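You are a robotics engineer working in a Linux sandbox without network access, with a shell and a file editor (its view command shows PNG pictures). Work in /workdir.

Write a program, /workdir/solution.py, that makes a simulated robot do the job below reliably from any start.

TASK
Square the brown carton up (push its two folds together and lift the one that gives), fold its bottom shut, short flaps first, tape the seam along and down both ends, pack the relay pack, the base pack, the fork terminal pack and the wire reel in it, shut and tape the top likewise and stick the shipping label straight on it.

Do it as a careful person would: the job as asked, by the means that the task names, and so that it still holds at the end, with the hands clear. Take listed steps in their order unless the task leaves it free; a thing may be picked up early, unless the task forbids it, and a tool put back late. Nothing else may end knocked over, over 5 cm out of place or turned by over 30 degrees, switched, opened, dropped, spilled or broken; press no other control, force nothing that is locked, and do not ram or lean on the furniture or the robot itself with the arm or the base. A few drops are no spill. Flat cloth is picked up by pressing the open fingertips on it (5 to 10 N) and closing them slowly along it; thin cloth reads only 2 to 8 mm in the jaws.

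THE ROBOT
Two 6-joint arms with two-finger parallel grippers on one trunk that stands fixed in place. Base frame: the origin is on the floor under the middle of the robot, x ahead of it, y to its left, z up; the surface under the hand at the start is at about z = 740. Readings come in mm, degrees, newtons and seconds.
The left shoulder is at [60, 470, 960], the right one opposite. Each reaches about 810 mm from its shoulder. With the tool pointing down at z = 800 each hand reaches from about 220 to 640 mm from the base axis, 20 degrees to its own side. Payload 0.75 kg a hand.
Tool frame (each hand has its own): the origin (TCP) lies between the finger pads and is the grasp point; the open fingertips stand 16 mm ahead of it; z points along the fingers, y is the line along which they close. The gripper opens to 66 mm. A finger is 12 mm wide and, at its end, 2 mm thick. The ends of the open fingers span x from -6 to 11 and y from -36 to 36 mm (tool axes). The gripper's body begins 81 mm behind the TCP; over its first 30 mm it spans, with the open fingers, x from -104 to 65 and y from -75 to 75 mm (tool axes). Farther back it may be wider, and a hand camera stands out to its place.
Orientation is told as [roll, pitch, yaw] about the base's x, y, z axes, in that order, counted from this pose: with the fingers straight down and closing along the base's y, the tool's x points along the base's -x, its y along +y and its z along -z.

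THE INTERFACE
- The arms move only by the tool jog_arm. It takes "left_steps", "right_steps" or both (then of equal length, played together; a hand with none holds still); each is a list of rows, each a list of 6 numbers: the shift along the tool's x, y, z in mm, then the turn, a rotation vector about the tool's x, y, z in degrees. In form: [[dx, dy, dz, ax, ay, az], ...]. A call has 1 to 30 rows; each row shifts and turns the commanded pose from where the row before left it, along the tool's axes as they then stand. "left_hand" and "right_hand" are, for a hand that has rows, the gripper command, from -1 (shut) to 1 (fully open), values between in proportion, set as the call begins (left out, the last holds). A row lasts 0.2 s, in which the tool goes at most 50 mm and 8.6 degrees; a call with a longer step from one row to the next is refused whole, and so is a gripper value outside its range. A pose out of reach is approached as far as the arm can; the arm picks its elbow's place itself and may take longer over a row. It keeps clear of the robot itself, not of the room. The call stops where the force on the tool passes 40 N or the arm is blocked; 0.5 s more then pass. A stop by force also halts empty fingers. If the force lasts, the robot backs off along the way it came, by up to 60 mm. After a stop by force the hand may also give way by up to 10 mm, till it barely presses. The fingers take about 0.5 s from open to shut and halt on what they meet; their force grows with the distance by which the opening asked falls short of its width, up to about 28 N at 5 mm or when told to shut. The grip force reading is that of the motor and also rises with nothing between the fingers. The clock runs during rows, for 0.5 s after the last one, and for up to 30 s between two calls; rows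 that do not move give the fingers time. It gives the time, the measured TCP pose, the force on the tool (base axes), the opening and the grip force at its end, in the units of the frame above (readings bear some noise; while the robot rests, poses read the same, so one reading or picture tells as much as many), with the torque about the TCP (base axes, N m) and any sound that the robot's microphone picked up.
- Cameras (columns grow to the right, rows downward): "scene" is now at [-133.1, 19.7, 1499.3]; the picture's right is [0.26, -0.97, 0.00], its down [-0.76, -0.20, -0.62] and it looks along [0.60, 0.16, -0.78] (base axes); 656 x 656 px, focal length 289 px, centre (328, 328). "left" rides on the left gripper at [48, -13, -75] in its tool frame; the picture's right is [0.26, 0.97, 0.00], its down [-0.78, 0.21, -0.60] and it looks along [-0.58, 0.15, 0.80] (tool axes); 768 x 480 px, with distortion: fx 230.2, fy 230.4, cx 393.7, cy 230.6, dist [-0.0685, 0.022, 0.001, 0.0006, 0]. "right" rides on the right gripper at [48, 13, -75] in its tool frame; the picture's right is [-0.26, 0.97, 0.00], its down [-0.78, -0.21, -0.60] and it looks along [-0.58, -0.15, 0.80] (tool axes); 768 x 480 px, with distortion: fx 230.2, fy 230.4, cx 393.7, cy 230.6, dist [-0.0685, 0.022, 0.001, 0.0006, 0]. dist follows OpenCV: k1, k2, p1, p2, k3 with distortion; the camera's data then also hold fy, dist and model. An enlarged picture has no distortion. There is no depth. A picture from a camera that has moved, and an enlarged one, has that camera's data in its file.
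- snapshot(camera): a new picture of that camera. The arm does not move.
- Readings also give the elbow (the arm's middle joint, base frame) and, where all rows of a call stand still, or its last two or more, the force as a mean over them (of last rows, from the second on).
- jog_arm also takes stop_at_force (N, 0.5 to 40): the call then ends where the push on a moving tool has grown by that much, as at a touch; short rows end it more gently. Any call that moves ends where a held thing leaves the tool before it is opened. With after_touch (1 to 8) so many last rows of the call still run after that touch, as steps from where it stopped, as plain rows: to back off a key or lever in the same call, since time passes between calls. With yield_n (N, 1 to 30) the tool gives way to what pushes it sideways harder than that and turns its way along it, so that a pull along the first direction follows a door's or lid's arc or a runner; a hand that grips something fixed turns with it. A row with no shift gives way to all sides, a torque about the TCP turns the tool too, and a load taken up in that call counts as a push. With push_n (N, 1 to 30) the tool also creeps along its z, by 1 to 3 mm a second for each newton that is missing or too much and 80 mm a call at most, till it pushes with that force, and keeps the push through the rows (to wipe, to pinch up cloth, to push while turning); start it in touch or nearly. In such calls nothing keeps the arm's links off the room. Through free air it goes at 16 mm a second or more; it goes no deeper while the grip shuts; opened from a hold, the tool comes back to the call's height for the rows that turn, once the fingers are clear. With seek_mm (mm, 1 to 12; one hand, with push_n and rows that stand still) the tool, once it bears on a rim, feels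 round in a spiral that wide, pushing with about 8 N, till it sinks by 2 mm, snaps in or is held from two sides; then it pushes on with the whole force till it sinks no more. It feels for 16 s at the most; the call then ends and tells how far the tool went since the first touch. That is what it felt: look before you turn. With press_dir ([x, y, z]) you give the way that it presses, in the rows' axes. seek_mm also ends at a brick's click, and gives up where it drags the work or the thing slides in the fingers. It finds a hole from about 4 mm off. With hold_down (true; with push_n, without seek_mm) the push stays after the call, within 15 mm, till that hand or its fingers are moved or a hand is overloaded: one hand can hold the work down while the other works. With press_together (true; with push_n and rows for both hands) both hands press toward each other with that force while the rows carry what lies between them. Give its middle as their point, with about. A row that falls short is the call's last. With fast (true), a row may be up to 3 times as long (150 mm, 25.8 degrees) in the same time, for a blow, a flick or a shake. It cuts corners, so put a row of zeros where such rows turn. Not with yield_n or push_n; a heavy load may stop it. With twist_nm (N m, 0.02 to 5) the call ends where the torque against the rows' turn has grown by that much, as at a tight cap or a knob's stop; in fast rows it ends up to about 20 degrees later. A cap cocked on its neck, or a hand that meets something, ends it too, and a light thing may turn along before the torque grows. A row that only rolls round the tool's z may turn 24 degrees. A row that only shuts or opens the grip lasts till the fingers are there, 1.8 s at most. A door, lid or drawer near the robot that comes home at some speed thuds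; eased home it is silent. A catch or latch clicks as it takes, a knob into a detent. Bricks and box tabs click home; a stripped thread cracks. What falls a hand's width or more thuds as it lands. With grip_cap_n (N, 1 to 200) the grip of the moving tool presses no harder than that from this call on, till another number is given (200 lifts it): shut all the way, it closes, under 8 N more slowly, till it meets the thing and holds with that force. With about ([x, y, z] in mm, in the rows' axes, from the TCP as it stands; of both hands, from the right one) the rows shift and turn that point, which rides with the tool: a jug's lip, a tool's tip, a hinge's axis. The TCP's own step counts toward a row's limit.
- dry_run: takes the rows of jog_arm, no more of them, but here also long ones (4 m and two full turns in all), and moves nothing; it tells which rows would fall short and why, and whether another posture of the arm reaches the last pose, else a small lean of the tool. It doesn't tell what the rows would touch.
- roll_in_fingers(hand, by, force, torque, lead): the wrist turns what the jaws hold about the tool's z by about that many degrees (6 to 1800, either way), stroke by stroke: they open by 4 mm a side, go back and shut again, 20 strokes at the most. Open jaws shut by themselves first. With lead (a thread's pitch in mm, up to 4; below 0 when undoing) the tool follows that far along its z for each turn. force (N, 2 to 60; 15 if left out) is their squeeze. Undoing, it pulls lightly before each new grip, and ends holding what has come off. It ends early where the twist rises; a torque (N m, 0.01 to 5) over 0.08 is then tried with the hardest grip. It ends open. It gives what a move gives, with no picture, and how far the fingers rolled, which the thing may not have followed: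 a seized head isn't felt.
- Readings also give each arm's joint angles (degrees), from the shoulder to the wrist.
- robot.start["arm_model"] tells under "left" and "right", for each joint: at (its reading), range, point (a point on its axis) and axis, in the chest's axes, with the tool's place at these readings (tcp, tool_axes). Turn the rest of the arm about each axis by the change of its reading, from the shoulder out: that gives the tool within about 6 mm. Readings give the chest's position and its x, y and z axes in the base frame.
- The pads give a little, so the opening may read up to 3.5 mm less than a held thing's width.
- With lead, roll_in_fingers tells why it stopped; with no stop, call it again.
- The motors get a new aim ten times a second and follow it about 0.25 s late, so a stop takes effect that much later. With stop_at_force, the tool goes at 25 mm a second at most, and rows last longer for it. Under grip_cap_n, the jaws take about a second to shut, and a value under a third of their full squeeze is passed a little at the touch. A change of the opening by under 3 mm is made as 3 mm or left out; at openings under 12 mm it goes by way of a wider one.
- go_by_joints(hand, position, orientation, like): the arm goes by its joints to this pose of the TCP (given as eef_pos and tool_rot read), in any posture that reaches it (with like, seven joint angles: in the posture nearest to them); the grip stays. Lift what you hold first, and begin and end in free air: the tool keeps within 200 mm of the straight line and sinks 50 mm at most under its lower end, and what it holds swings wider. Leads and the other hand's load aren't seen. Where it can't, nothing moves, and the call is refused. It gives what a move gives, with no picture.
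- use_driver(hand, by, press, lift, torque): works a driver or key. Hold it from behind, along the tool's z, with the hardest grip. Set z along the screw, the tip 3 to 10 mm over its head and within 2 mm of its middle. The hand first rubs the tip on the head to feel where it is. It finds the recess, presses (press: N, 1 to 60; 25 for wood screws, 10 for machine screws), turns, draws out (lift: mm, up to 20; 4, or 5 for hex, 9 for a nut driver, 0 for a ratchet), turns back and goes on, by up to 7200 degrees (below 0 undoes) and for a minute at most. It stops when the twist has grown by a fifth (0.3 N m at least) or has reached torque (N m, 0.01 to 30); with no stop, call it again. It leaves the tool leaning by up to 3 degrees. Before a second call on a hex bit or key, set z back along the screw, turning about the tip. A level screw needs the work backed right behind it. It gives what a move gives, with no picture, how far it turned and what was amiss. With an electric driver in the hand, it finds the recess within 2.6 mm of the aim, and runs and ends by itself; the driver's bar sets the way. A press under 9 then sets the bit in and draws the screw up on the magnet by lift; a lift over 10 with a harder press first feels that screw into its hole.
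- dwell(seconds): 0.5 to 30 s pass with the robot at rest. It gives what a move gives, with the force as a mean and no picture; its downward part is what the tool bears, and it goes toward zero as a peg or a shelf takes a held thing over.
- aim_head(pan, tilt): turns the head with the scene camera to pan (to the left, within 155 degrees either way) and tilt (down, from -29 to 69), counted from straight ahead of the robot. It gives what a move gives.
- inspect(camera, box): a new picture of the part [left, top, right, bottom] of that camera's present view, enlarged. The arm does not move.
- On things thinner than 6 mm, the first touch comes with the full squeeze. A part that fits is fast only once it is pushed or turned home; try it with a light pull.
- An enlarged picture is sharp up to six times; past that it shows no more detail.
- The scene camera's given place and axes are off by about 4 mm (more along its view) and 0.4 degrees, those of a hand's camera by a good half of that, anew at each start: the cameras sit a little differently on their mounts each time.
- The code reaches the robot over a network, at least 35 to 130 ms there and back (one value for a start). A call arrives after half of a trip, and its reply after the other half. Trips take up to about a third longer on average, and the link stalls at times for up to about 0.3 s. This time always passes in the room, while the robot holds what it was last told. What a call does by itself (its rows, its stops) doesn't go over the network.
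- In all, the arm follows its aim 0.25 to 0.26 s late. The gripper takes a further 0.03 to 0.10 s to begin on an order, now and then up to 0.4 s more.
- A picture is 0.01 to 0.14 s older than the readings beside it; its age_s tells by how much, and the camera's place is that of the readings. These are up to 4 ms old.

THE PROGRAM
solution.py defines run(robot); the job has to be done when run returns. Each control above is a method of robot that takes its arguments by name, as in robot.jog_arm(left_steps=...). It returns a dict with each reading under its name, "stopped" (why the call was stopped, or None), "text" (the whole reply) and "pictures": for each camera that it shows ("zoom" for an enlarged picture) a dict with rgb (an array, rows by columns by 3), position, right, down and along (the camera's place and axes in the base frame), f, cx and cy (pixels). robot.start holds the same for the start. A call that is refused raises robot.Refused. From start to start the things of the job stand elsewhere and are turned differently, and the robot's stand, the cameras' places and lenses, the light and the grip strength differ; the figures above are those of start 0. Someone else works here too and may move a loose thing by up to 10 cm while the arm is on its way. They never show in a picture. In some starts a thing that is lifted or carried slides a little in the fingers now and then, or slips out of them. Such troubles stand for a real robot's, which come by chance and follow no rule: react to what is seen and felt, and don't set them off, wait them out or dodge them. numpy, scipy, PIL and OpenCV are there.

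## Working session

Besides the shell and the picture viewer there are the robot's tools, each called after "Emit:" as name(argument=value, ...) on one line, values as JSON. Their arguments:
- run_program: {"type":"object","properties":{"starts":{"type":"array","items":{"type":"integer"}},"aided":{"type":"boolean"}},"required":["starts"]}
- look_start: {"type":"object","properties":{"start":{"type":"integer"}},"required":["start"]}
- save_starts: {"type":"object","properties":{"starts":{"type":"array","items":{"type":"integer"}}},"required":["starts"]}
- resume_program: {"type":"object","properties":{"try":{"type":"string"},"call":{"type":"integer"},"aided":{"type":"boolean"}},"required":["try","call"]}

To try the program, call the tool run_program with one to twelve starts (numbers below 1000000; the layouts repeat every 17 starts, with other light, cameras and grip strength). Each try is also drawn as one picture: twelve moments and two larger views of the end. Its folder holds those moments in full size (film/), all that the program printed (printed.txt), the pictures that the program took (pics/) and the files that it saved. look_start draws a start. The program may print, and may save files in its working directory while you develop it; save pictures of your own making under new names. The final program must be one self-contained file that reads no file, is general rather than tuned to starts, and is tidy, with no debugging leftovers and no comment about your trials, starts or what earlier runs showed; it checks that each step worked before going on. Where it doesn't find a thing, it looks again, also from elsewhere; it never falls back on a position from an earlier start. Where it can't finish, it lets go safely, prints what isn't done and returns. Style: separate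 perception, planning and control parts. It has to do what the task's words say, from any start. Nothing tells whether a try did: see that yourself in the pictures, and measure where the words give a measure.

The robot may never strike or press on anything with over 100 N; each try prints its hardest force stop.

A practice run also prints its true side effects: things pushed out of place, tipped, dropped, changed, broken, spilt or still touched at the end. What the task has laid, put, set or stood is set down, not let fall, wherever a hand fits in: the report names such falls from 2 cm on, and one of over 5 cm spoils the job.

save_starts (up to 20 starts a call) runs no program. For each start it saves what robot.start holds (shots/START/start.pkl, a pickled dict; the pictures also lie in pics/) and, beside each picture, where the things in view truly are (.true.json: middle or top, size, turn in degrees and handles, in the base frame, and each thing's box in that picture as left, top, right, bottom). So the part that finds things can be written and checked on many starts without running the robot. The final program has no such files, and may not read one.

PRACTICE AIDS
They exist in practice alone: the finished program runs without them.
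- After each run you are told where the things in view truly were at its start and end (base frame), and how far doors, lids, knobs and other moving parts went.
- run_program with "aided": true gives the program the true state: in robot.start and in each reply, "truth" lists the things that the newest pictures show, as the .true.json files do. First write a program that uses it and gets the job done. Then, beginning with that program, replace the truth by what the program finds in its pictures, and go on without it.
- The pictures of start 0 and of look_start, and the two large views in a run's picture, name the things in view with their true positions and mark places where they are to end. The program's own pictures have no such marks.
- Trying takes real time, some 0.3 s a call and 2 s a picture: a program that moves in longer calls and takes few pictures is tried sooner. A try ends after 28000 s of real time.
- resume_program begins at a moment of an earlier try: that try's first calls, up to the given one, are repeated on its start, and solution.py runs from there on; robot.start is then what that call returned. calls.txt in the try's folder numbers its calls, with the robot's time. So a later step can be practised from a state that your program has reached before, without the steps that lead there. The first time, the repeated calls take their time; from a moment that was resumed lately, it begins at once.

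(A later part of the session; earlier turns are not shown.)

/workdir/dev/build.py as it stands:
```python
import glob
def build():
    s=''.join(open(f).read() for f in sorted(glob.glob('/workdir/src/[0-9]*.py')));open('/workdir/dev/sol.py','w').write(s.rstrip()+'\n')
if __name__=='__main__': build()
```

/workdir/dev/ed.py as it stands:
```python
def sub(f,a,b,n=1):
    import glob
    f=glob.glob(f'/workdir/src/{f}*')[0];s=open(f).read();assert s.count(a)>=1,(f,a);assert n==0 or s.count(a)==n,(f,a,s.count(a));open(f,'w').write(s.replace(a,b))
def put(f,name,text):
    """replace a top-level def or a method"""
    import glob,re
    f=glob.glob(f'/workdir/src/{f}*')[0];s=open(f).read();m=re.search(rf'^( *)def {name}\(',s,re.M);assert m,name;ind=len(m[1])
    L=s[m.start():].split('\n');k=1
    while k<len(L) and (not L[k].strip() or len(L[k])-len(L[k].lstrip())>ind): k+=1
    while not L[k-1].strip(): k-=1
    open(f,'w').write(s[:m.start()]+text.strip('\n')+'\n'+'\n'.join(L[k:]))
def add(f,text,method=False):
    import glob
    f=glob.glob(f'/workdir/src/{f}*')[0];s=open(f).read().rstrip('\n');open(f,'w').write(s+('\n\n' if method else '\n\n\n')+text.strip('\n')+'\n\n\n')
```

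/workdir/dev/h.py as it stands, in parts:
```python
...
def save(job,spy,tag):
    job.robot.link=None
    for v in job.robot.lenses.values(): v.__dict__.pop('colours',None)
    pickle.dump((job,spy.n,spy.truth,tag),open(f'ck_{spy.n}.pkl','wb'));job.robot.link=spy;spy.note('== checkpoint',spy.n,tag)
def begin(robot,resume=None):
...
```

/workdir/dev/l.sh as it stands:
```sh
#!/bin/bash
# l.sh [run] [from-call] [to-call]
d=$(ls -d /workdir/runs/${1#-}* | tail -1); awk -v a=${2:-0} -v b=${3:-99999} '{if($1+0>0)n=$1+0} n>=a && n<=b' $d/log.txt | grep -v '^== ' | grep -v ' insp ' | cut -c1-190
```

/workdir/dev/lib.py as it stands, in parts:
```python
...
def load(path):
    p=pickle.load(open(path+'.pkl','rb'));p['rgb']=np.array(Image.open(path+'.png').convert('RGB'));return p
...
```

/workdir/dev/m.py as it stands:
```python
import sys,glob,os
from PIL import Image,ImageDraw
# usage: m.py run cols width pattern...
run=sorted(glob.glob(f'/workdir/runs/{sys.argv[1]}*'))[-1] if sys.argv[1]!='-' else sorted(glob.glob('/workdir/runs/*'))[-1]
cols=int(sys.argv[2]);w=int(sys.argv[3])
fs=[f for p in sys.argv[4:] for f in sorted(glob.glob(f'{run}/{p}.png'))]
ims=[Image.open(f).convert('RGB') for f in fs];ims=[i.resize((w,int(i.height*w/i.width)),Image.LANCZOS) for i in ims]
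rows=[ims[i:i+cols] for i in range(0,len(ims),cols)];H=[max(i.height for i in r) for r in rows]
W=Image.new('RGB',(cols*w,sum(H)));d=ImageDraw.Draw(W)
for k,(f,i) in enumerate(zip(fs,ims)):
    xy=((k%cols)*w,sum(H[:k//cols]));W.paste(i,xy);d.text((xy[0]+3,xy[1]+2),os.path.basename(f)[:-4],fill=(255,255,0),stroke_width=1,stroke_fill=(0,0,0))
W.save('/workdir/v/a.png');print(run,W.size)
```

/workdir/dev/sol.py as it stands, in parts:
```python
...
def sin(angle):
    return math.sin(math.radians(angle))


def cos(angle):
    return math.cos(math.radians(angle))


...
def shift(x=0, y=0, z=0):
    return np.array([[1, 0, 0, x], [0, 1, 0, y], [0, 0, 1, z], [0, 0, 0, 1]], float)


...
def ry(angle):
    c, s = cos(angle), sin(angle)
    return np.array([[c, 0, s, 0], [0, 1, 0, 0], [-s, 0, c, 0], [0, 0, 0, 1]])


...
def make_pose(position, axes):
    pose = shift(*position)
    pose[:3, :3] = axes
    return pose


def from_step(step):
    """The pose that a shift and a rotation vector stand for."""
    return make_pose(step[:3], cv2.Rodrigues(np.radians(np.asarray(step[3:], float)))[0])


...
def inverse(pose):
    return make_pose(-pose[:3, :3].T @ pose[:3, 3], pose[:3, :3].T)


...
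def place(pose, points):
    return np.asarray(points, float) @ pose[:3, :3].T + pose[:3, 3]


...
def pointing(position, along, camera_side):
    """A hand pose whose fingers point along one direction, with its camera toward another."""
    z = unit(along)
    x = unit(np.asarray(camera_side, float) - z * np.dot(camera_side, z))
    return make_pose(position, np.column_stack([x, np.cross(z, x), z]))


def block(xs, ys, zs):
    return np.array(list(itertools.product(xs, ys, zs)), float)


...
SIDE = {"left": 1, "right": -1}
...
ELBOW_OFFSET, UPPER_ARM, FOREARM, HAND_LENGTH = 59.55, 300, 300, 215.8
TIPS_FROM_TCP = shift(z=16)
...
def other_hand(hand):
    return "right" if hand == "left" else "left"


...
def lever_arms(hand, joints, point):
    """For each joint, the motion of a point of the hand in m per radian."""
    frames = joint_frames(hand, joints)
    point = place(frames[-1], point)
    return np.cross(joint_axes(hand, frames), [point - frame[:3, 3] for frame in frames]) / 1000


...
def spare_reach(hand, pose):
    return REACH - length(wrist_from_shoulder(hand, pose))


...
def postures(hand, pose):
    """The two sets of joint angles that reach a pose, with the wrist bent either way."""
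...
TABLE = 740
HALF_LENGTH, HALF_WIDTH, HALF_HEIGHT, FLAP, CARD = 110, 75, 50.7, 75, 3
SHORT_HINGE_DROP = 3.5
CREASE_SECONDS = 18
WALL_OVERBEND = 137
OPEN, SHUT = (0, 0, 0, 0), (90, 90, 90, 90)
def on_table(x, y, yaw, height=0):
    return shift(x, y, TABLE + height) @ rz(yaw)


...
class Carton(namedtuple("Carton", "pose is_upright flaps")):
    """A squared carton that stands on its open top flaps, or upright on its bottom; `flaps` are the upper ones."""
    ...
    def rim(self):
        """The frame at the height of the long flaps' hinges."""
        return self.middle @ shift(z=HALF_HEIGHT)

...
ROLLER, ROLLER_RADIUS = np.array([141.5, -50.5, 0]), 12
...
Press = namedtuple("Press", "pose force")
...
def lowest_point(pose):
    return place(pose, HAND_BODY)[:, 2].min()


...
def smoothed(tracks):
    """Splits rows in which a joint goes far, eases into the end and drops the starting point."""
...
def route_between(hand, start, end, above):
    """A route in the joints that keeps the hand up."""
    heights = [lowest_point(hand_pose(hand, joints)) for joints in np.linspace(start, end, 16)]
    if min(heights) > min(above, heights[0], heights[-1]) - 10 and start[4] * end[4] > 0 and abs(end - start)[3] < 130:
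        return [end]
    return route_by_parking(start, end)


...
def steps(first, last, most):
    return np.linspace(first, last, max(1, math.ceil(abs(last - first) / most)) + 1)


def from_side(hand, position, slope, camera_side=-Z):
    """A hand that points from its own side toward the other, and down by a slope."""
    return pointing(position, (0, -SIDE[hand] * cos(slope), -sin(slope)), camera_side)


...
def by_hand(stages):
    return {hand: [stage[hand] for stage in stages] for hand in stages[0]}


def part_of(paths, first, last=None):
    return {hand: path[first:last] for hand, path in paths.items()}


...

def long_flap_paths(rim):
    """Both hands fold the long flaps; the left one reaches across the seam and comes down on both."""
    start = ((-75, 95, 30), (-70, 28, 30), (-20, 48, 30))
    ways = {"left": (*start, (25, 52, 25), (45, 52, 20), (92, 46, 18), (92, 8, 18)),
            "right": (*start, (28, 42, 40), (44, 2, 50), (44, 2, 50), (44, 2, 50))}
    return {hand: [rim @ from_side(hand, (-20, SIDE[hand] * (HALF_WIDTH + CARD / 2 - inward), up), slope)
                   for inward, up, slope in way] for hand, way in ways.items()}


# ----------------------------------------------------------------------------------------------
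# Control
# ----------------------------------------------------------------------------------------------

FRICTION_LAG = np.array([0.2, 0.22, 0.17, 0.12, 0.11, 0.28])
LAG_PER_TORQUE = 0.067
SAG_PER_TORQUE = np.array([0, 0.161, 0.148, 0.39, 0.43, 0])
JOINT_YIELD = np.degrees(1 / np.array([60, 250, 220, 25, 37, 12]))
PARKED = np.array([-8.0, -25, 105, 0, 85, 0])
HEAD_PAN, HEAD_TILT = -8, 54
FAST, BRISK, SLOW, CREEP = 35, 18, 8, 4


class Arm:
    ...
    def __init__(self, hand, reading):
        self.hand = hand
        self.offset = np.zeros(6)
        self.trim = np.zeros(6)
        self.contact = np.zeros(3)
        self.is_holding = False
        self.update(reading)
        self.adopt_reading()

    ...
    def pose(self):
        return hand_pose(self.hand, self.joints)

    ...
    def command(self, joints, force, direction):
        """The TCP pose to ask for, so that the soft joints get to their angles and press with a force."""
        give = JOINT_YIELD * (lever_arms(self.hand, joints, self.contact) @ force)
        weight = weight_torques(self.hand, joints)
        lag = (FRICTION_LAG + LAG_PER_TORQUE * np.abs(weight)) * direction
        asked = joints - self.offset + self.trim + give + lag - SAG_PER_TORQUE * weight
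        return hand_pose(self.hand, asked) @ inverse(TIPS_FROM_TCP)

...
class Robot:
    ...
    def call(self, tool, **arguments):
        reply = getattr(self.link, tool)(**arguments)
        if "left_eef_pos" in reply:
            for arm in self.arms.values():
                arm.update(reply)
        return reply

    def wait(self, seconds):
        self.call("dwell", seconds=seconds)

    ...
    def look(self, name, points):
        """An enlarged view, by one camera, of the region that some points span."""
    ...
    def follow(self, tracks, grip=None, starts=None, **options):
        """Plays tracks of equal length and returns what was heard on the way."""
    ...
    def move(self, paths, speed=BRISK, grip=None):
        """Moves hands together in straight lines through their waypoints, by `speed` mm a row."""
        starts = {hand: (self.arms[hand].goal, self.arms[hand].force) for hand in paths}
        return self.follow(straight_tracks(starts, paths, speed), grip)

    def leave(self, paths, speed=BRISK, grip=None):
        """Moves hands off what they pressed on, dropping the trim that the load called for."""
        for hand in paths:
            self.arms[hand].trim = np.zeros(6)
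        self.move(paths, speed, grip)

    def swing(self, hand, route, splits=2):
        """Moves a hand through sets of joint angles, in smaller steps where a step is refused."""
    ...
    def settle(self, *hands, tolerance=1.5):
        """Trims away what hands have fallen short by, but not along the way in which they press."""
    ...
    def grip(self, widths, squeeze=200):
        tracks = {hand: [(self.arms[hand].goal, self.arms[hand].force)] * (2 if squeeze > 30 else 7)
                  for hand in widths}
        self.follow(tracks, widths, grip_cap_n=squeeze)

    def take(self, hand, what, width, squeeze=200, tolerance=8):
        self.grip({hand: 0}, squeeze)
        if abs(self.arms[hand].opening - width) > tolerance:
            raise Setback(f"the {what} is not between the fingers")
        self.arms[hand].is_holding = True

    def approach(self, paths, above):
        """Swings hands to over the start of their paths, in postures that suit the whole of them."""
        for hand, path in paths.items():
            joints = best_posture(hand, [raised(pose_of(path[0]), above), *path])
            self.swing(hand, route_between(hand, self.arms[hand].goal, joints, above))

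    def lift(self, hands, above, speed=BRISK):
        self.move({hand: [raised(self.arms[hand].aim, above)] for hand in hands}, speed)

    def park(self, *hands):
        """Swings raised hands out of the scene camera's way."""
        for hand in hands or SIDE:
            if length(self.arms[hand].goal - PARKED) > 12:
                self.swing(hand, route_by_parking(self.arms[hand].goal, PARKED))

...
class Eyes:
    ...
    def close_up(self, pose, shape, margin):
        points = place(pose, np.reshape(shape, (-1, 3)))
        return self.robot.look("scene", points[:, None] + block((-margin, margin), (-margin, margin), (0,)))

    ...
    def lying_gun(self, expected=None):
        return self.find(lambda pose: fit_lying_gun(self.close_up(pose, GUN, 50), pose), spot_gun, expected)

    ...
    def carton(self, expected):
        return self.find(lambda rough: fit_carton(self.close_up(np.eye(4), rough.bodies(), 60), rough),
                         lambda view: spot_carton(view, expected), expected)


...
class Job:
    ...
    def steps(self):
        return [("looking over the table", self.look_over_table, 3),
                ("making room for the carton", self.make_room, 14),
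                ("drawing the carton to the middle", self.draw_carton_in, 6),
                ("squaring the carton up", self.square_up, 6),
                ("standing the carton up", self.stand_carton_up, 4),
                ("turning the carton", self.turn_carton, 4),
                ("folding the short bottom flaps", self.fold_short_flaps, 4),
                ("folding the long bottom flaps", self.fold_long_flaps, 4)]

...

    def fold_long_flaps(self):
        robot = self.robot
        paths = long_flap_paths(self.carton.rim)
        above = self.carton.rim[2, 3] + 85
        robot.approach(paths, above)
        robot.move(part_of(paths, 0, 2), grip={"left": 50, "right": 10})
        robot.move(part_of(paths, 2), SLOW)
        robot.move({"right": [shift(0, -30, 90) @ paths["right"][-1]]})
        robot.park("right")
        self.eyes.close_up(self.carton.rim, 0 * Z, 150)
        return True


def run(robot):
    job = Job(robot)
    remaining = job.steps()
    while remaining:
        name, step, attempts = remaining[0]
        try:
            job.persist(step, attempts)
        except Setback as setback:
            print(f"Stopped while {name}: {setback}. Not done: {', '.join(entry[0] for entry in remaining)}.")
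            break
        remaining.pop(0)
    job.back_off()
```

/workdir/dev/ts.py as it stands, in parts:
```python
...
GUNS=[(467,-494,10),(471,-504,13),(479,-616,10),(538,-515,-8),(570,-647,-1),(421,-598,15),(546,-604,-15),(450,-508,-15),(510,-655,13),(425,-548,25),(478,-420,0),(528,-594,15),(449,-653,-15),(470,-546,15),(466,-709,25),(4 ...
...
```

```bash
cd /workdir
cat > /tmp/e.py <<'E'
import sys;sys.path.insert(0,'dev')
from ed import *
put('44','long_flap_paths','''
def at_long_hinge(rim, hand, inward, up, slope):
    return rim @ from_side(hand, (0, SIDE[hand] * (HALF_WIDTH + CARD / 2 - inward), up), slope)


def creasing_paths(rim, hand, first):
    """One hand folds its long flap flat from the angle that it has, while the other props the opposite wall."""
    prop, inward = other_hand(hand), -SIDE[hand] * rim[:3, 1]

    def folding(angle, off=6):
        return at_long_hinge(rim, hand, 55 * sin(angle) - off * cos(angle), 55 * cos(angle) + off * sin(angle),
                             max(28, 32 + angle / 5))

    stages = [{hand: shift(z=70) @ folding(first, 30) @ shift(z=-30), prop: at_long_hinge(rim, prop, -75, 85, 28)},
              {hand: folding(first, 30), prop: at_long_hinge(rim, prop, -65, 12, 28)},
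              {hand: folding(first, 8), prop: at_long_hinge(rim, prop, -6, -18, 28)}]
    for angle in steps(first, 90, 15):
        stages.append({hand: Press(folding(angle), CREASE_FORCE * (inward * cos(angle) - Z * sin(angle)) - Z),
                       prop: Press(at_long_hinge(rim, prop, -4, -18, 28), -CREASE_FORCE * inward * cos(angle))})
    return by_hand(stages)


def holding_path(rim):
    """The left hand reaches across the seam and comes down on both long flaps."""
    over = [at_long_hinge(rim, "left", inward, up, slope) for inward, up, slope in ((106, 90, 20), (106, 52, 20), (96, 30, 20))]
    return [*over, Press(at_long_hinge(rim, "left", 92, 12, 20), -8 * Z)]
''')
sub('20','CREASE_SECONDS = 18','CREASE_SECONDS, CREASE_FORCE = 18, 3')
put('60','fold_long_flaps','''
    def fold_long_flaps(self):
        robot = self.robot
        above = self.carton.rim[2, 3] + 85
        for hand, index in (("left", 1), ("right", 3)):
            paths = creasing_paths(self.carton.rim, hand, self.carton.flaps[index])
            robot.approach(paths, above)
            robot.move(part_of(paths, 0, 2), grip=dict.fromkeys(SIDE, 60))
            for i in range(2,len(paths["left"])): robot.move(part_of(paths, i,i+1), SLOW)
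            robot.wait(CREASE_SECONDS)
            robot.move({other_hand(hand): paths[other_hand(hand)][1::-1]})
            robot.lift(SIDE, above)
            robot.park()
            flaps = list(self.carton.flaps)
            flaps[index] = 54
            self.carton = self.eyes.carton(self.carton._replace(flaps=tuple(flaps)))
        return True

    def hold(self):
        robot = self.robot
        path = holding_path(self.carton.rim)
        robot.approach({"left": path}, self.carton.rim[2, 3] + 60)
        robot.move({"left": path[:2]}, grip={"left": 50})
        for p in path[2:]: robot.move({"left": [p]}, SLOW)
        self.carton = self.eyes.carton(self.carton._replace(flaps=SHUT))
        return True
''')
sub('60','''self.fold_long_flaps, 4)]''','''self.fold_long_flaps, 4),
                ("holding", self.hold, 4)]''')
E
python3 /tmp/e.py; python3 dev/build.py; cat > solution.py <<'E'
import sys; sys.path.insert(0,'/workdir/dev'); import h
def run(robot): h.go(robot, until=8, setbacks=0, resume=('076',234))
E
```

```text
(no output)
```

Emit:
resume_program(try="076_start10", call=234, aided=true)

```text
start 10: the program ran to its end; ended at 548 s after 28 calls; force stops 0; side effects: none; picture: runs/077_start10/film.png
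truly, at the start (base frame, mm): brown carton middle [475.0, -16.0, 742.0], turned -96.0 degrees; relay pack middle [403.0, 147.0, 759.0], turned -83.0 degrees; brown carton inside top [430.0, -11.0, 818.0], turned -96.0 degrees; base pack middle [348.0, 294.0, 757.0], turned -166.0 degrees; fork terminal pack middle [436.0, 254.0, 755.0], turned -13.0 degrees; wire reel middle [490.0, 353.0, 758.0], turned 61.0 degrees; shipping label middle [575.0, 216.0, 815.0], turned -96.0 degrees; brown carton front bottom flap middle [386.0, -6.0, 742.0], turned to 0.0 degrees (shut 90.0, open 0.0); brown carton left bottom flap middle [394.0, 28.0, 748.0], turned to 0.0 degrees (shut 90.0, open 0.0); brown carton back bottom flap middle [371.0, -156.0, 751.0], turned to 0.0 degrees (shut 90.0, open 0.0); brown carton left wall middle [479.0, 19.0, 748.0], turned to 2.0 degrees (shut 90.0, open 0.0); brown carton back wall middle [459.0, -165.0, 751.0], turned to 178.0 degrees (shut 90.0, open 0.0); label feeder middle [601.0, 214.0, 777.0], turned -96.0 degrees; brown carton left top flap middle [563.0, 10.0, 748.0], turned to 0.0 degrees (shut 90.0, open 0.0); brown carton front top flap middle [563.0, -25.0, 742.0], turned to 0.0 degrees (shut 90.0, open 0.0); brown carton back top flap middle [547.0, -174.0, 751.0], turned to 0.0 degrees (shut 90.0, open 0.0)
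truly, at the end (base frame, mm): brown carton middle [335.0, -159.0, 866.0], turned -17.0 degrees; relay pack middle [403.0, 382.0, 759.0], turned -90.0 degrees; brown carton inside top [357.0, -85.0, 911.0], turned -17.0 degrees; base pack middle [321.0, 319.0, 757.0], turned -90.0 degrees; fork terminal pack middle [313.0, 413.0, 755.0], turned -90.0 degrees; wire reel middle [490.0, 353.0, 758.0], turned 61.0 degrees; shipping label middle [575.0, 216.0, 815.0], turned -96.0 degrees; brown carton front bottom flap middle [334.0, -159.0, 955.0], turned to -1.2 degrees (shut 90.0, open 0.0); red tape gun middle [472.0, -420.0, 769.0], turned 3.0 degrees
truly, parts that move: brown carton front bottom flap turns from 90 (shut) to 0 (open) degrees: 0 at the start, -1.2 to 0.7 on the way, -1.2 at the end; brown carton left bottom flap turns from 90 (shut) to 0 (open) degrees: 0 at the start, 0 to 147 on the way, 89.1 at the end; brown carton back bottom flap turns from 90 (shut) to 0 (open) degrees: 0 at the start, -1.4 to 4.4 on the way, 1.5 at the end; brown carton left wall turns from 90 (shut) to 0 (open) degrees: 2 at the start, 2 to 90.2 on the way, 87.5 at the end; brown carton back wall turns from 90 (shut) to 0 (open) degrees: 178 at the start, 89.8 to 178 on the way, 92.5 at the end; brown carton left top flap turns from 90 (shut) to 0 (open) degrees: 0 at the start, 0 to 0.2 on the way, 0.2 at the end; brown carton front top flap turns from 90 (shut) to 0 (open) degrees: 0 at the start, -0.4 to 11.5 on the way, 1.4 at the end; brown carton back top flap turns from 90 (shut) to 0 (open) degrees: 0 at the start, -0.3 to 1.2 on the way, -0.3 at the end
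setback 262 the carton is not seen as expected fold_long_flaps:1588 carton:1355 find:1337
GAVE UP folding the long bottom flaps 
7:234, end 262 64s
```

```bash
cd /workdir; dev/l.sh -; python3 dev/m.py - 3 400 'v/*'
```

```text
237 t497 jog_ fold_long_flaps:1580  l[408  64 231] o60 r[ 336 -174  188] o60 C[ 359 -110  866] y-17 t90 fb=-1 ft=1 kb=-1 kw=90 lb=89 lw=90 rb=91
238 t500 jog_ fold_long_flaps:1581  l[403  45 231] o60 r[ 352 -118  157] o60 C[ 359 -110  866] y-17 t90 fb=-1 ft=1 kb=-1 kw=90 lb=89 lw=90 rb=91
239 t501 jog_ fold_long_flaps:1581  l[394  38 232] o60 r[ 353 -114  159] o60 C[ 359 -109  866] y-17 t90 fb=-1 kb=3 kw=90 lb=89 lw=90 rb=91
240 t503 jog_ fold_long_flaps:1581  l[395  28 230] o60 r[ 353 -114  159] o60 C[ 360 -104  865] y-17 t82 fb=-1 kb=4 kw=89 lb=89 lw=89 rb=91
241 t504 jog_ fold_long_flaps:1581  l[399  22 227] o60 r[ 353 -115  158] o60 C[363 -95 859] y-16 t70 fb=-1 ft=1 kb=4 kw=88 lb=89 lw=88 rb=91
242 t506 jog_ fold_long_flaps:1581  l[404  19 223] o60 r[ 355 -117  157] o60 C[365 -98 858] y-16 t70 fb=-1 ft=3 kb=4 kw=87 lb=89 lw=87 rb=91
243 t508 jog_ fold_long_flaps:1581  l[413  19 215] o60 r[ 355 -120  156] o60 C[ 366 -101  857] y-16 t70 fb=-1 ft=6 kb=2 kw=87 lb=89 lw=87 rb=91
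244 t509 jog_ fold_long_flaps:1581  l[421  18 208] o60 r[ 356 -122  154] o60 C[ 365 -104  856] y-17 t73 fb=-1 ft=12 kb=2 kw=87 lb=89 lw=87 rb=91
245 t511 jog_ fold_long_flaps:1581  l[426  21 187] o60 r[ 359 -124  154] o60 C[ 362 -116  865] y-17 t85 fb=-1 ft=5 kb=2 kw=87 lb=89 lw=87 rb=91
246 t512 jog_ fold_long_flaps:1581  l[428  22 176] o60 r[ 359 -126  153] o60 C[ 362 -120  866] y-17 t90 fb=-1 ft=6 kb=2 kw=87 lb=89 lw=87 rb=91
247 t531 dwel fold_long_flaps:1582  C[ 362 -121  866] y-17 t90 fb=-1 ft=6 kb=2 kw=87 lb=89 lw=87 rb=91
248 t534 jog_ fold_long_flaps:1583  r[ 333 -183  263] o60 C[ 335 -158  866] y-17 t90 fb=-1 kb=2 kw=88 lb=89 lw=88 rb=91
249 t536 jog_ fold_long_flaps:1584  l[386 -16 268] o60 r[ 333 -183  273] o60 C[ 335 -159  866] y-17 t90 fb=-1 ft=1 kb=2 kw=88 lb=89 lw=88 rb=91
   fit carton [358.6 -78.5 -11.2  82.5  84.9  95.9  85.2  -2.8] 0.62 0.68
   fit carton [358.5 -78.7 -11.4  82.7  84.7  95.8  85.2  -2.9] 0.62 0.68
257 t546 aim_ fold_long_flaps:1588  C[ 335 -159  866] y-17 t90 fb=-1
258 t546 snap fold_long_flaps:1588  C[ 335 -159  866] y-17 t90 fb=-1 taken
   fit carton [358.6 -80.7 -11.6  82.8  84.7  95.8  85.2  -2.9] 0.61 0.67
261 t548 aim_ fold_long_flaps:1588  C[ 335 -159  866] y-17 t90 fb=-1
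262 t548 snap fold_long_flaps:1588  C[ 335 -159  866] y-17 t90 fb=-1 taken
SETBACK the carton is not seen as expected
/workdir/runs/077_start10 (1200, 800)
```

View /workdir/v/a.png

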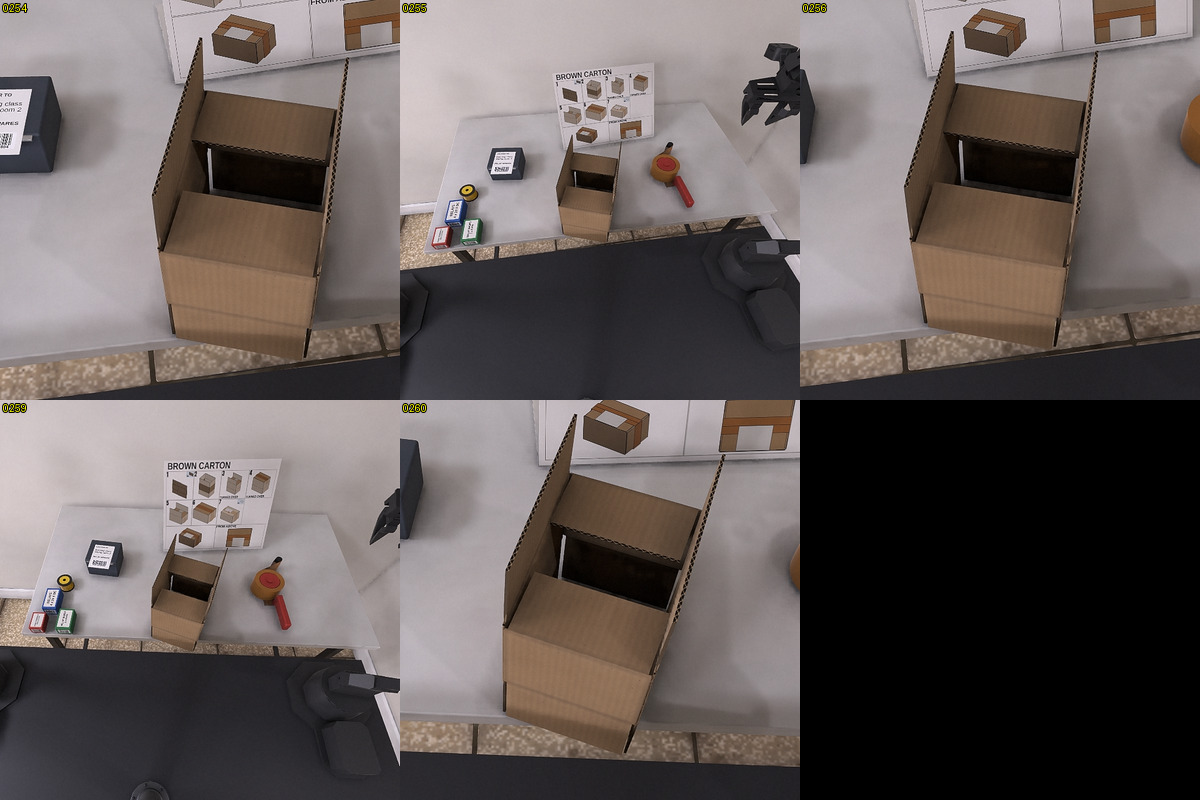

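```bash
cd /workdir; cat > /tmp/e.py <<'E'
import sys;sys.path.insert(0,'dev')
from ed import *
put('44','at_long_hinge','''
def on_long_flap(rim, hand, angle, radius, off, slope, camera_side=-Z):
    """A hand that stands off the outer face of its long flap, at a radius from the hinge."""
    inward, up = radius * sin(angle) - off * cos(angle), radius * cos(angle) + off * sin(angle)
    return rim @ from_side(hand, (0, SIDE[hand] * (HALF_WIDTH + CARD / 2 - inward), up), slope, camera_side)
''')
put('44','creasing_paths','''
def long_flap_paths(rim):
    """The right hand folds its flap against the left one as a prop, then clamps that edge while the left one folds."""
    across = rim[:3, 1]
    left = functools.partial(on_long_flap, rim, "left")

    def right(angle, off=2):
        return on_long_flap(rim, "right", angle, 52 + angle / 15, off, 50 + angle / 5, -X) @ shift(y=-33)

    def push(angle):
        return CREASE_FORCE * cos(angle) * across

    clamp = right(90)
    stages = [(left(0, 95, 60, 25), right(0, 30) @ shift(z=-90)), (left(0, 20, 30, 25), right(0, 20)),
              (left(0, 20, 5, 25), right(0, 4))]
    stages += [(Press(left(0, 20, 4, 25), -push(angle)), Press(right(angle), push(angle) - CREASE_FORCE * sin(angle) * Z))
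               for angle in steps(0, 90, 15)]
    stages += [(left(0, radius, off, 25), Press(clamp, -8 * Z)) for radius, off in ((20, 25), (60, 25), (60, 6))]
    stages += [(Press(left(angle, 60 - angle / 15, 4 + angle / 15, 25 + angle / 7), -push(angle) - CREASE_FORCE * sin(angle) * Z),
                Press(clamp, push(angle) - 8 * Z)) for angle in steps(0, 90, 15)]
    return dict(zip(SIDE, zip(*stages)))
''')
put('44','holding_path','''
def holding_path(rim):
    """The left hand reaches across the seam and comes down on both long flaps."""
    over = [on_long_flap(rim, "left", 90, radius, off, 20) for radius, off in ((106, 90), (106, 58), (96, 30), (92, 12))]
    return [*over[:-1], Press(over[-1], -8 * Z)]
''')
put('60','fold_long_flaps','''
    def fold_long_flaps(self):
        robot = self.robot
        above = self.carton.rim[2, 3] + 85
        paths = long_flap_paths(self.carton.rim)
        robot.approach(paths, above)
        robot.move(part_of(paths, 0, 2), grip=dict.fromkeys(SIDE, 66))
        for i in range(2,len(paths["left"]),2): robot.move(part_of(paths, i,i+2), SLOW)
        robot.wait(CREASE_SECONDS)
        robot.lift(SIDE, above)
        robot.park()
        self.carton = self.eyes.carton(self.carton._replace(flaps=(90, 54, 90, 54)))
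        return True
''')
E
python3 /tmp/e.py; python3 dev/build.py; cd dev; python3 -c "
from sol import *
print(np.round(from_side('right',(0,0,0),68,-X),2))"
```

```text
[[-1.    0.    0.    0.  ]
 [-0.    0.93  0.37  0.  ]
 [ 0.    0.37 -0.93  0.  ]
 [ 0.    0.    0.    1.  ]]
```

Emit:
resume_program(try="076_start10", call=234, aided=true)

```text
start 10: the program ran to its end; ended at 552 s after 24 calls; force stops 0; side effects: spares carton front bottom is still touched; spares carton back bottom is still touched; picture: runs/078_start10/film.png
truly, at the start (base frame, mm): brown carton middle [475.0, -16.0, 742.0], turned -96.0 degrees; relay pack middle [403.0, 147.0, 759.0], turned -83.0 degrees; brown carton inside top [430.0, -11.0, 818.0], turned -96.0 degrees; base pack middle [348.0, 294.0, 757.0], turned -166.0 degrees; fork terminal pack middle [436.0, 254.0, 755.0], turned -13.0 degrees; wire reel middle [490.0, 353.0, 758.0], turned 61.0 degrees; shipping label middle [575.0, 216.0, 815.0], turned -96.0 degrees; brown carton front bottom flap middle [386.0, -6.0, 742.0], turned to 0.0 degrees (shut 90.0, open 0.0); brown carton left bottom flap middle [394.0, 28.0, 748.0], turned to 0.0 degrees (shut 90.0, open 0.0); brown carton back bottom flap middle [371.0, -156.0, 751.0], turned to 0.0 degrees (shut 90.0, open 0.0); brown carton left wall middle [479.0, 19.0, 748.0], turned to 2.0 degrees (shut 90.0, open 0.0); brown carton back wall middle [459.0, -165.0, 751.0], turned to 178.0 degrees (shut 90.0, open 0.0); label feeder middle [601.0, 214.0, 777.0], turned -96.0 degrees; brown carton left top flap middle [563.0, 10.0, 748.0], turned to 0.0 degrees (shut 90.0, open 0.0); brown carton front top flap middle [563.0, -25.0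, 742.0], turned to 0.0 degrees (shut 90.0, open 0.0); brown carton back top flap middle [547.0, -174.0, 751.0], turned to 0.0 degrees (shut 90.0, open 0.0)
truly, at the end (base frame, mm): brown carton middle [362.0, -107.0, 866.0], turned -17.0 degrees; relay pack middle [403.0, 382.0, 759.0], turned -90.0 degrees; brown carton inside top [384.0, -34.0, 911.0], turned -17.0 degrees; base pack middle [321.0, 319.0, 757.0], turned -90.0 degrees; fork terminal pack middle [313.0, 413.0, 755.0], turned -90.0 degrees; wire reel middle [490.0, 353.0, 758.0], turned 61.0 degrees; shipping label middle [575.0, 216.0, 815.0], turned -96.0 degrees; brown carton front bottom flap middle [373.0, -71.0, 917.0], turned to 90.3 degrees (shut 90.0, open 0.0); brown carton back bottom flap middle [396.0, 3.0, 918.0], turned to 88.2 degrees (shut 90.0, open 0.0); brown carton left bottom flap middle [314.0, -12.0, 913.0], turned to 90.2 degrees (shut 90.0, open 0.0); brown carton right bottom flap middle [455.0, -55.0, 913.0], turned to 91.0 degrees (shut 90.0, open 0.0); brown carton back wall middle [407.0, 40.0, 866.0], turned to 90.2 degrees (shut 90.0, open 0.0); brown carton left wall middle [277.0, -1.0, 866.0], turned to 89.8 degrees (shut 90.0, open 0.0); brown carton right wall middle [492.0, -66.0, 866.0], turned to 89.8 degrees (shut 90.0, open 0.0); brown carton front top flap middle [362.0, -106.0, 778.0], turned to 1.4 degrees (shut 90.0, open 0.0); brown carton back top flap middle [407.0, 39.0, 778.0], turned to 1.5 degrees (shut 90.0, open 0.0)
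truly, parts that move: brown carton front bottom flap turns from 90 (shut) to 0 (open) degrees: 0 at the start, -1.2 to 90.3 on the way, 90.3 at the end; brown carton left bottom flap turns from 90 (shut) to 0 (open) degrees: 0 at the start, 0 to 90.2 on the way, 90.2 at the end; brown carton back bottom flap turns from 90 (shut) to 0 (open) degrees: 0 at the start, -1.3 to 89.7 on the way, 88.2 at the end; brown carton left wall turns from 90 (shut) to 0 (open) degrees: 2 at the start, 2 to 90.3 on the way, 89.8 at the end; brown carton back wall turns from 90 (shut) to 0 (open) degrees: 178 at the start, 89.7 to 178 on the way, 90.2 at the end; brown carton left top flap turns from 90 (shut) to 0 (open) degrees: 0 at the start, 0 to 0.2 on the way, 0.2 at the end; brown carton front top flap turns from 90 (shut) to 0 (open) degrees: 0 at the start, 0 to 2 on the way, 1.4 at the end; brown carton back top flap turns from 90 (shut) to 0 (open) degrees: 0 at the start, 0 to 4.2 on the way, 1.5 at the end
DONE
7:234, 8:253, end 258 57s
```

```bash
cd /workdir; dev/l.sh -; python3 dev/m.py - 3 400 'v/*'
```

```text
237 t496 jog_ fold_long_flaps:1586  l[409  64 197] o66 r[ 342 -156  206] o66 C[ 359 -110  866] y-17 t90 fb=-1 ft=1 kb=-1 kw=90 lb=89 lw=90 rb=91
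238 t499 jog_ fold_long_flaps:1587  l[398  38 197] o66 r[ 346 -136  208] o66 C[ 357 -110  867] y-17 t90 fb=4 ft=1 kb=1 kw=89 lb=89 lw=89 rb=91
239 t501 jog_ fold_long_flaps:1587  l[401  41 197] o66 r[ 357 -118  206] o65 C[ 363 -106  866] y-16 t90 fb=24 ft=1 kb=4 kt=4 kw=90 lb=89 lw=90 rb=91
240 t502 jog_ fold_long_flaps:1587  l[403  41 197] o66 r[364 -99 192] o66 C[ 364 -106  866] y-16 t90 fb=56 ft=1 kb=4 kt=4 kw=90 lb=89 lw=90 rb=91
241 t504 jog_ fold_long_flaps:1587  l[403  42 197] o66 r[366 -91 168] o66 C[ 364 -105  866] y-16 t90 fb=90 kb=3 kt=4 kw=90 lb=90 lw=90 rb=91
242 t508 jog_ fold_long_flaps:1587  l[404  59 236] o66 r[366 -90 168] o66 C[ 364 -105  866] y-16 t90 fb=90 kb=2 kw=90 lb=90 lw=90 rb=91
243 t510 jog_ fold_long_flaps:1587  l[399  38 236] o66 r[366 -89 168] o66 C[ 364 -105  866] y-16 t90 fb=90 kb=6 kw=90 lb=90 lw=90 rb=91
244 t512 jog_ fold_long_flaps:1587  l[400  19 230] o66 r[366 -89 168] o65 C[ 364 -105  866] y-16 t90 fb=90 kb=24 kw=90 lb=90 lw=90 rb=91
245 t514 jog_ fold_long_flaps:1587  l[393  -1 213] o66 r[366 -89 168] o66 C[ 364 -105  866] y-16 t90 fb=90 kb=55 kt=3 kw=90 lb=90 lw=90 rb=91
246 t516 jog_ fold_long_flaps:1587  l[385 -15 186] o66 r[366 -90 168] o66 C[ 364 -105  866] y-16 t90 fb=90 kb=89 kt=3 kw=90 lb=90 lw=90 rb=91
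247 t534 dwel fold_long_flaps:1588  C[ 364 -105  866] y-16 t90 fb=90 kb=90 kt=3 kw=90 lb=90 lw=90 rb=91
248 t537 jog_ fold_long_flaps:1589  l[385 -15 269] o66 r[365 -85 274] o66 C[ 362 -107  866] y-17 t90 fb=53 ft=1 kb=53 kt=1 kw=90 lb=89 lw=90 rb=91
   fit carton [380.  -36.  -17.2  89.2  90.   53.2  89.8  52.6] 0.92 0.99
255 t548 jog_ hold:1598  l[372 -64 236] o50 C[ 362 -107  866] y-17 t90 fb=53 ft=1 kb=53 kt=1 kw=90 lb=89 lw=90 rb=91
256 t550 jog_ hold:1599  l[373 -57 216] o50 C[ 362 -108  866] y-17 t90 fb=65 ft=2 kb=63 kw=90 lb=89 lw=90 rb=91
257 t552 jog_ hold:1599  l[374 -51 187] o50 C[ 362 -107  866] y-17 t90 fb=90 ft=1 kb=88 kt=2 kw=90 lb=90 lw=90 rb=91
   fit carton [380.5 -36.3 -17.2  89.1  90.   90.2  90.   89.5] 0.81 1.00
/workdir/runs/078_start10 (1200, 400)
```

View /workdir/v/a.png

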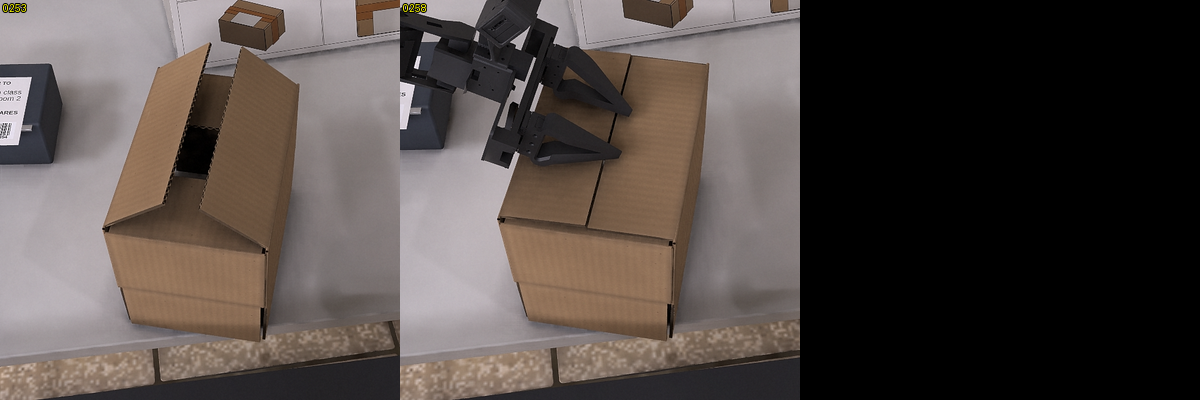

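```bash
cd /workdir
cat > /tmp/k.py <<'E'
import sys;sys.path.insert(0,'/workdir/dev')
from d import *
np.set_printoptions(precision=0,suppress=True)
H=shift(-54.9,-16.5,-15.7)@from_step([0,0,0,10,-29.2,-4.9])@ry(180)@TIPS_FROM_TCP
R0=make_pose((0,0,0),np.column_stack([-Z,X,-Y]))
def g(rim,x,z,phi): return rim@shift(x,0,z)@ry(phi)@R0@shift(*-ROLLER)
for up in (0,1):
  for spot in ((375,-40,-15),(375,0,0),(350,-40,-25)):
    rim=Carton(on_table(*spot),up,OPEN).rim;print(up,spot)
    for x,z,p in ((140,60,0),(125,-55,0),(108,13,-50),(-108,13,-55),(-125,-32,-72)):
        P=g(rim,x,z,p)@H;w=P[:3,3]-HAND_LENGTH*P[:3,2];print('  ',x,z,p,*postures('right',P),round(spare_reach('right',P)),w,round(lowest_point(P)))
for G in ((467,-494,10),(570,-647,-1),(449,-653,-15),(425,-548,25)):
    for lean in (0,-30):
        P=on_table(*G,29)@shift(-50,-17,-8)@ry(180+lean)@TIPS_FROM_TCP;print(G,lean,*postures('right',P))
E
python3 /tmp/k.py; python3 dev/m.py 034 1 700 a1
```

```text
0 (375, -40, -15)
   140 60 0 [ 30.  27.  49.  38.  55. 139.] [  30.   27.   49. -142.  -55.  -41.] 16 [ 475. -228. 1272.] 1126
   125 -55 0 [ 32.  24.  77.  54.  37. 116.] [  32.   24.   77. -126.  -37.  -64.] 79 [ 460. -224. 1157.] 1011
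   108 13 -50 [  62.    4.  112. -131.   21.  -92.] [ 62.   4. 112.  49. -21.  88.] 202 [ 224. -161. 1123.] 1017
   -108 13 -55 [  99.   10.  108.  -99.   54. -114.] [ 99.  10. 108.  81. -54.  66.] 188 [  -0. -101. 1103.] 1005
   -125 -32 -72 [ 107.   28.  108. -110.   71. -108.] [107.  28. 108.  70. -71.  72.] 187 [-55. -86. 981.] 900
0 (375, 0, 0)
   140 60 0 [ 36.  37.  39.  48.  46. 129.] [  36.   37.   39. -132.  -46.  -51.] -50 [ 520. -156. 1272.] 1126
   125 -55 0 [ 35.  42.  45.  50.  54. 121.] [  35.   42.   45. -130.  -54.  -59.] 9 [ 505. -156. 1157.] 1011
   108 13 -50 [ 57.   8. 107. 164.  13. -33.] [ 57.   8. 107. -16. -13. 147.] 181 [ 261. -156. 1123.] 1017
   -108 13 -55 [  96.    0.  121. -116.   39. -103.] [ 96.   0. 121.  64. -39.  77.] 241 [  29. -156. 1103.] 1005
   -125 -32 -72 [ 106.   19.  126. -127.   66.  -95.] [106.  19. 126.  53. -66.  85.] 261 [ -29. -156.  981.] 900
0 (350, -40, -25)
   140 60 0 [ 33.  13.  71.  30.  42. 147.] [  33.   13.   71. -150.  -42.  -33.] 63 [ 416. -243. 1272.] 1126
   125 -55 0 [ 34.  13.  93.  51.  24. 123.] [  34.   13.   93. -129.  -24.  -57.] 129 [ 402. -236. 1157.] 1011
   108 13 -50 [  70.    5.  110. -107.   35. -110.] [ 70.   5. 110.  73. -35.  70.] 195 [ 180. -133. 1123.] 1017
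   -108 13 -55 [ 102.   22.   90.  -90.   64. -122.] [102.  22.  90.  90. -64.  58.] 121 [ -30.  -35. 1103.] 1005
   -125 -32 -72 [ 107.   39.   86.  -99.   76. -121.] [107.  39.  86.  81. -76.  59.] 107 [-82. -11. 981.] 900
1 (375, -40, -15)
   140 60 0 [ 30.  25.  67.  47.  43. 126.] [  30.   25.   67. -133.  -43.  -54.] 52 [ 475. -228. 1198.] 1052
   125 -55 0 [32. 28. 85. 70. 31. 97.] [  32.   28.   85. -110.  -31.  -83.] 102 [ 460. -224. 1083.] 937
   108 13 -50 [  62.   12.  118. -149.   31.  -72.] [ 62.  12. 118.  31. -31. 108.] 227 [ 224. -161. 1049.] 943
   -108 13 -55 [  99.   18.  113. -108.   57.  -99.] [ 99.  18. 113.  72. -57.  81.] 208 [  -0. -101. 1029.] 931
   -125 -32 -72 [ 107.   39.  107. -113.   74.  -98.] [107.  39. 107.  67. -74.  82.] 184 [-55. -86. 907.] 826
1 (375, 0, 0)
   140 60 0 [ 35.  42.  39.  48.  53. 125.] [  35.   42.   39. -132.  -53.  -55.] -18 [ 520. -156. 1198.] 1052
   125 -55 0 [ 35.  43.  57.  59.  46. 107.] [  35.   43.   57. -121.  -46.  -73.] 30 [ 505. -156. 1083.] 937
   108 13 -50 [ 57.  15. 113. 171.  26. -41.] [ 57.  15. 113.  -9. -26. 139.] 205 [ 261. -156. 1049.] 943
   -108 13 -55 [  96.   10.  127. -130.   48.  -85.] [ 96.  10. 127.  50. -48.  95.] 265 [  29. -156. 1029.] 931
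   -125 -32 -72 [ 106.   32.  125. -131.   74.  -84.] [106.  32. 125.  49. -74.  96.] 257 [ -29. -156.  907.] 826
1 (350, -40, -25)
   140 60 0 [ 33.  13.  85.  42.  30. 133.] [  33.   13.   85. -138.  -30.  -47.] 104 [ 416. -243. 1198.] 1052
   125 -55 0 [ 34.  18. 100.  82.  18.  90.] [ 34.  18. 100. -98. -18. -90.] 156 [ 402. -236. 1083.] 937
   108 13 -50 [  70.   13.  116. -123.   41.  -90.] [ 70.  13. 116.  57. -41.  90.] 219 [ 180. -133. 1049.] 943
   -108 13 -55 [ 102.   28.   95.  -95.   65. -110.] [102.  28.  95.  85. -65.  70.] 138 [ -30.  -35. 1029.] 931
   -125 -32 -72 [ 107.   48.   85. -101.   77. -112.] [107.  48.  85.  79. -77.  68.] 104 [-82. -11. 907.] 826
(467, -494, 10) 0 [ -8.  26. 117.   0.  36. -18.] [  -8.   26.  117. -180.  -36.  162.]
(467, -494, 10) -30 [ -14.   22.  138.  122.   14. -145.] [-14.  22. 138. -58. -14.  35.]
(570, -647, -1) 0 [-23.  44.  80.   0.  55. -22.] [ -23.   44.   80. -180.  -55.  158.]
(570, -647, -1) -30 [-28.  35. 106.  51.  17. -74.] [ -28.   35.  106. -129.  -17.  106.]
(449, -653, -15) 0 [-29.  29. 112.   0.  39. -14.] [ -29.   29.  112. -180.  -39.  166.]
(449, -653, -15) -30 [ -34.   24.  134.  124.   11. -141.] [-34.  24. 134. -56. -11.  39.]
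(425, -548, 25) 0 [-19.  24. 121.   0.  34. -44.] [ -19.   24.  121. -180.  -34.  136.]
(425, -548, 25) -30 [ -34.   23.  135.   80.   26. -133.] [ -34.   23.  135. -100.  -26.   47.]
/workdir/runs/034_start10 (700, 700)
```

View /workdir/v/a.png

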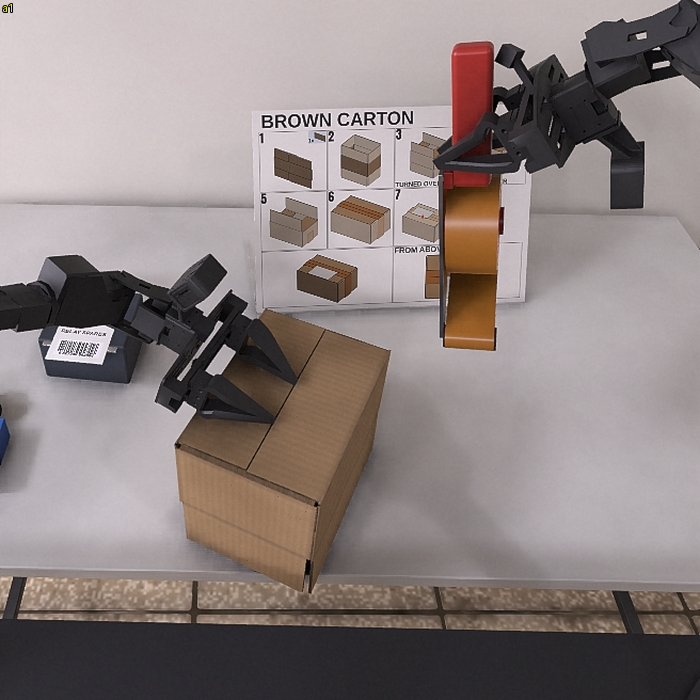

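```bash
cd /workdir; cat > /tmp/k.py <<'E'
import sys;sys.path.insert(0,'/workdir/dev')
from ts import *
np.set_printoptions(precision=0,suppress=True)
for G in GUNS:
    print(G,*[np.int32([postures('right',on_table(*G,29+up)@shift(-50,-16,-8)@ry(180+lean)@TIPS_FROM_TCP)[1][3:5] for up in (0,100)]).ravel() for lean in (-20,-27)])
E
python3 /tmp/k.py
cat > src/46_tape.py <<'E'
# ----------------------------------------------------------------------------------------------
# Planning: the tape gun
# ----------------------------------------------------------------------------------------------

GUN_GRASP = shift(-50, -16, -8) @ ry(180 - 27) @ TIPS_FROM_TCP


def rolling_gun(rim, x, up, trail, y=0):
    """The gun upright with its roller at a place along the seam, and its handle leaned toward the near end."""
    return rim @ shift(x, y, up) @ ry(-trail) @ pointing((0, 0, 0), -Y, -Z) @ shift(*-ROLLER)


E
cat > /tmp/e.py <<'E'
import sys;sys.path.insert(0,'dev')
from ed import *
sub('50','''        self.is_holding = False
        self.update''','''        self.load = (0, np.zeros(3))
        self.is_holding = False
        self.update''')
sub('50','''        give = JOINT_YIELD * (lever_arms(self.hand, joints, self.contact) @ force)
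''','''        give = JOINT_YIELD * (lever_arms(self.hand, joints, self.contact) @ force
                              + lever_arms(self.hand, joints, self.load[1]) @ Z * self.load[0])
''')
sub('50','''    def leave(self''','''    def sweep(self, hand, joints):
        """Turns a loaded hand's joints gently to other angles, with the wrist bent the same way."""
        start = self.arms[hand].goal
        route = np.linspace(start, joints, math.ceil(np.abs(joints - start).max() / 4) + 2)
        self.follow(smoothed({hand: [(angles, np.zeros(3)) for angles in route]}))

    def leave(self''')
E
python3 /tmp/e.py; python3 dev/build.py; cat > solution.py <<'E'
import sys; sys.path.insert(0,'/workdir/dev')
from h import *
def run(robot):
    job,spy,_=begin(robot,('078',253));R=job.robot;A=R.arms['right'];rim=job.carton.rim
    G=job.gun=job.eyes.lying_gun(job.gun);g=G@GUN_GRASP
    def st(tag,pic=True):
        t=spy.truth['red tape gun'];Gm=A.pose@inverse(GUN_GRASP);r=R.call('dwell',seconds=.5)
        if pic: job.eyes.close_up(Gm,block((-160,160),(-60,60),(-30,30)),20);R.look('right',place(Gm,block((-20,160),(-70,70),(-30,30))))
        t=spy.truth['red tape gun']
        print(tag,A.joints,'err',(A.pose-A.aim)[:3,3],'c',place(inverse(Gm),t['centre']),'h',place(inverse(Gm),t['handles'][0]),r['right_wrist_force'],A.opening,t['n']==spy.n)
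    R.swing('right',route_between('right',A.goal,postures('right',shift(z=110)@g)[1],TABLE+120))
    R.move({'right':[shift(z=40)@g]},grip={'right':55});R.settle('right');R.move({'right':[g]},SLOW);st('at')
    R.grip({'right':0},14);R.take('right','gun',20);st('shut',0)
    R.move({'right':[shift(z=120)@g]},SLOW);st('up')
    A.load=(4.5,place(inverse(GUN_GRASP),(20,0,0)))
    R.move({'right':[shift(z=230)@g]});st('up',0)
    R.sweep('right',postures('right',rolling_gun(rim,100,110,0,-130)@GUN_GRASP)[1]);st('show');save(job,spy,8)
    R.move({'right':[rolling_gun(rim,100,110,50,-130)@GUN_GRASP]});st('50')
    R.move({'right':[rolling_gun(rim,100,110,75,-130)@GUN_GRASP]});st('75');print(spy.truth['red tape gun'])
E
```

```text
(467, -494, 10) [-136  -10 -164  -28] [ -74  -10 -149  -20]
(471, -504, 13) [-136  -13 -162  -30] [ -87  -12 -146  -23]
(479, -616, 10) [-143  -22 -158  -37] [-116  -20 -144  -32]
(538, -515, -8) [178 -14 179 -30] [170  -2 178 -20]
(570, -647, -1) [-161  -26 -167  -40] [-142  -19 -157  -31]
(421, -598, 15) [-131  -20 -154  -36] [-106  -22 -139  -33]
(546, -604, -15) [-176  -17 -178  -33] [-166   -6 -176  -22]
(450, -508, -15) [135  -4 171 -25] [ 32  -9 161 -16]
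(510, -655, 13) [-149  -29 -158  -43] [-130  -26 -146  -38]
(425, -548, 25) [-131  -21 -153  -37] [-107  -23 -139  -35]
(478, -420, 0) [162  -7 175 -26] [ 34  -5 169 -16]
(528, -594, 15) [-149  -26 -159  -40] [-127  -22 -147  -34]
(449, -653, -15) [-149  -11 -168  -29] [ -80   -8 -155  -20]
(470, -546, 15) [-137  -17 -158  -33] [-103  -17 -142  -28]
(466, -709, 25) [-150  -40 -156  -52] [-138  -40 -146  -51]
(422, -566, 15) [-127  -17 -154  -34] [ -97  -19 -138  -30]
(417, -542, 18) [-123  -16 -154  -33] [ -93  -19 -138  -30]
```

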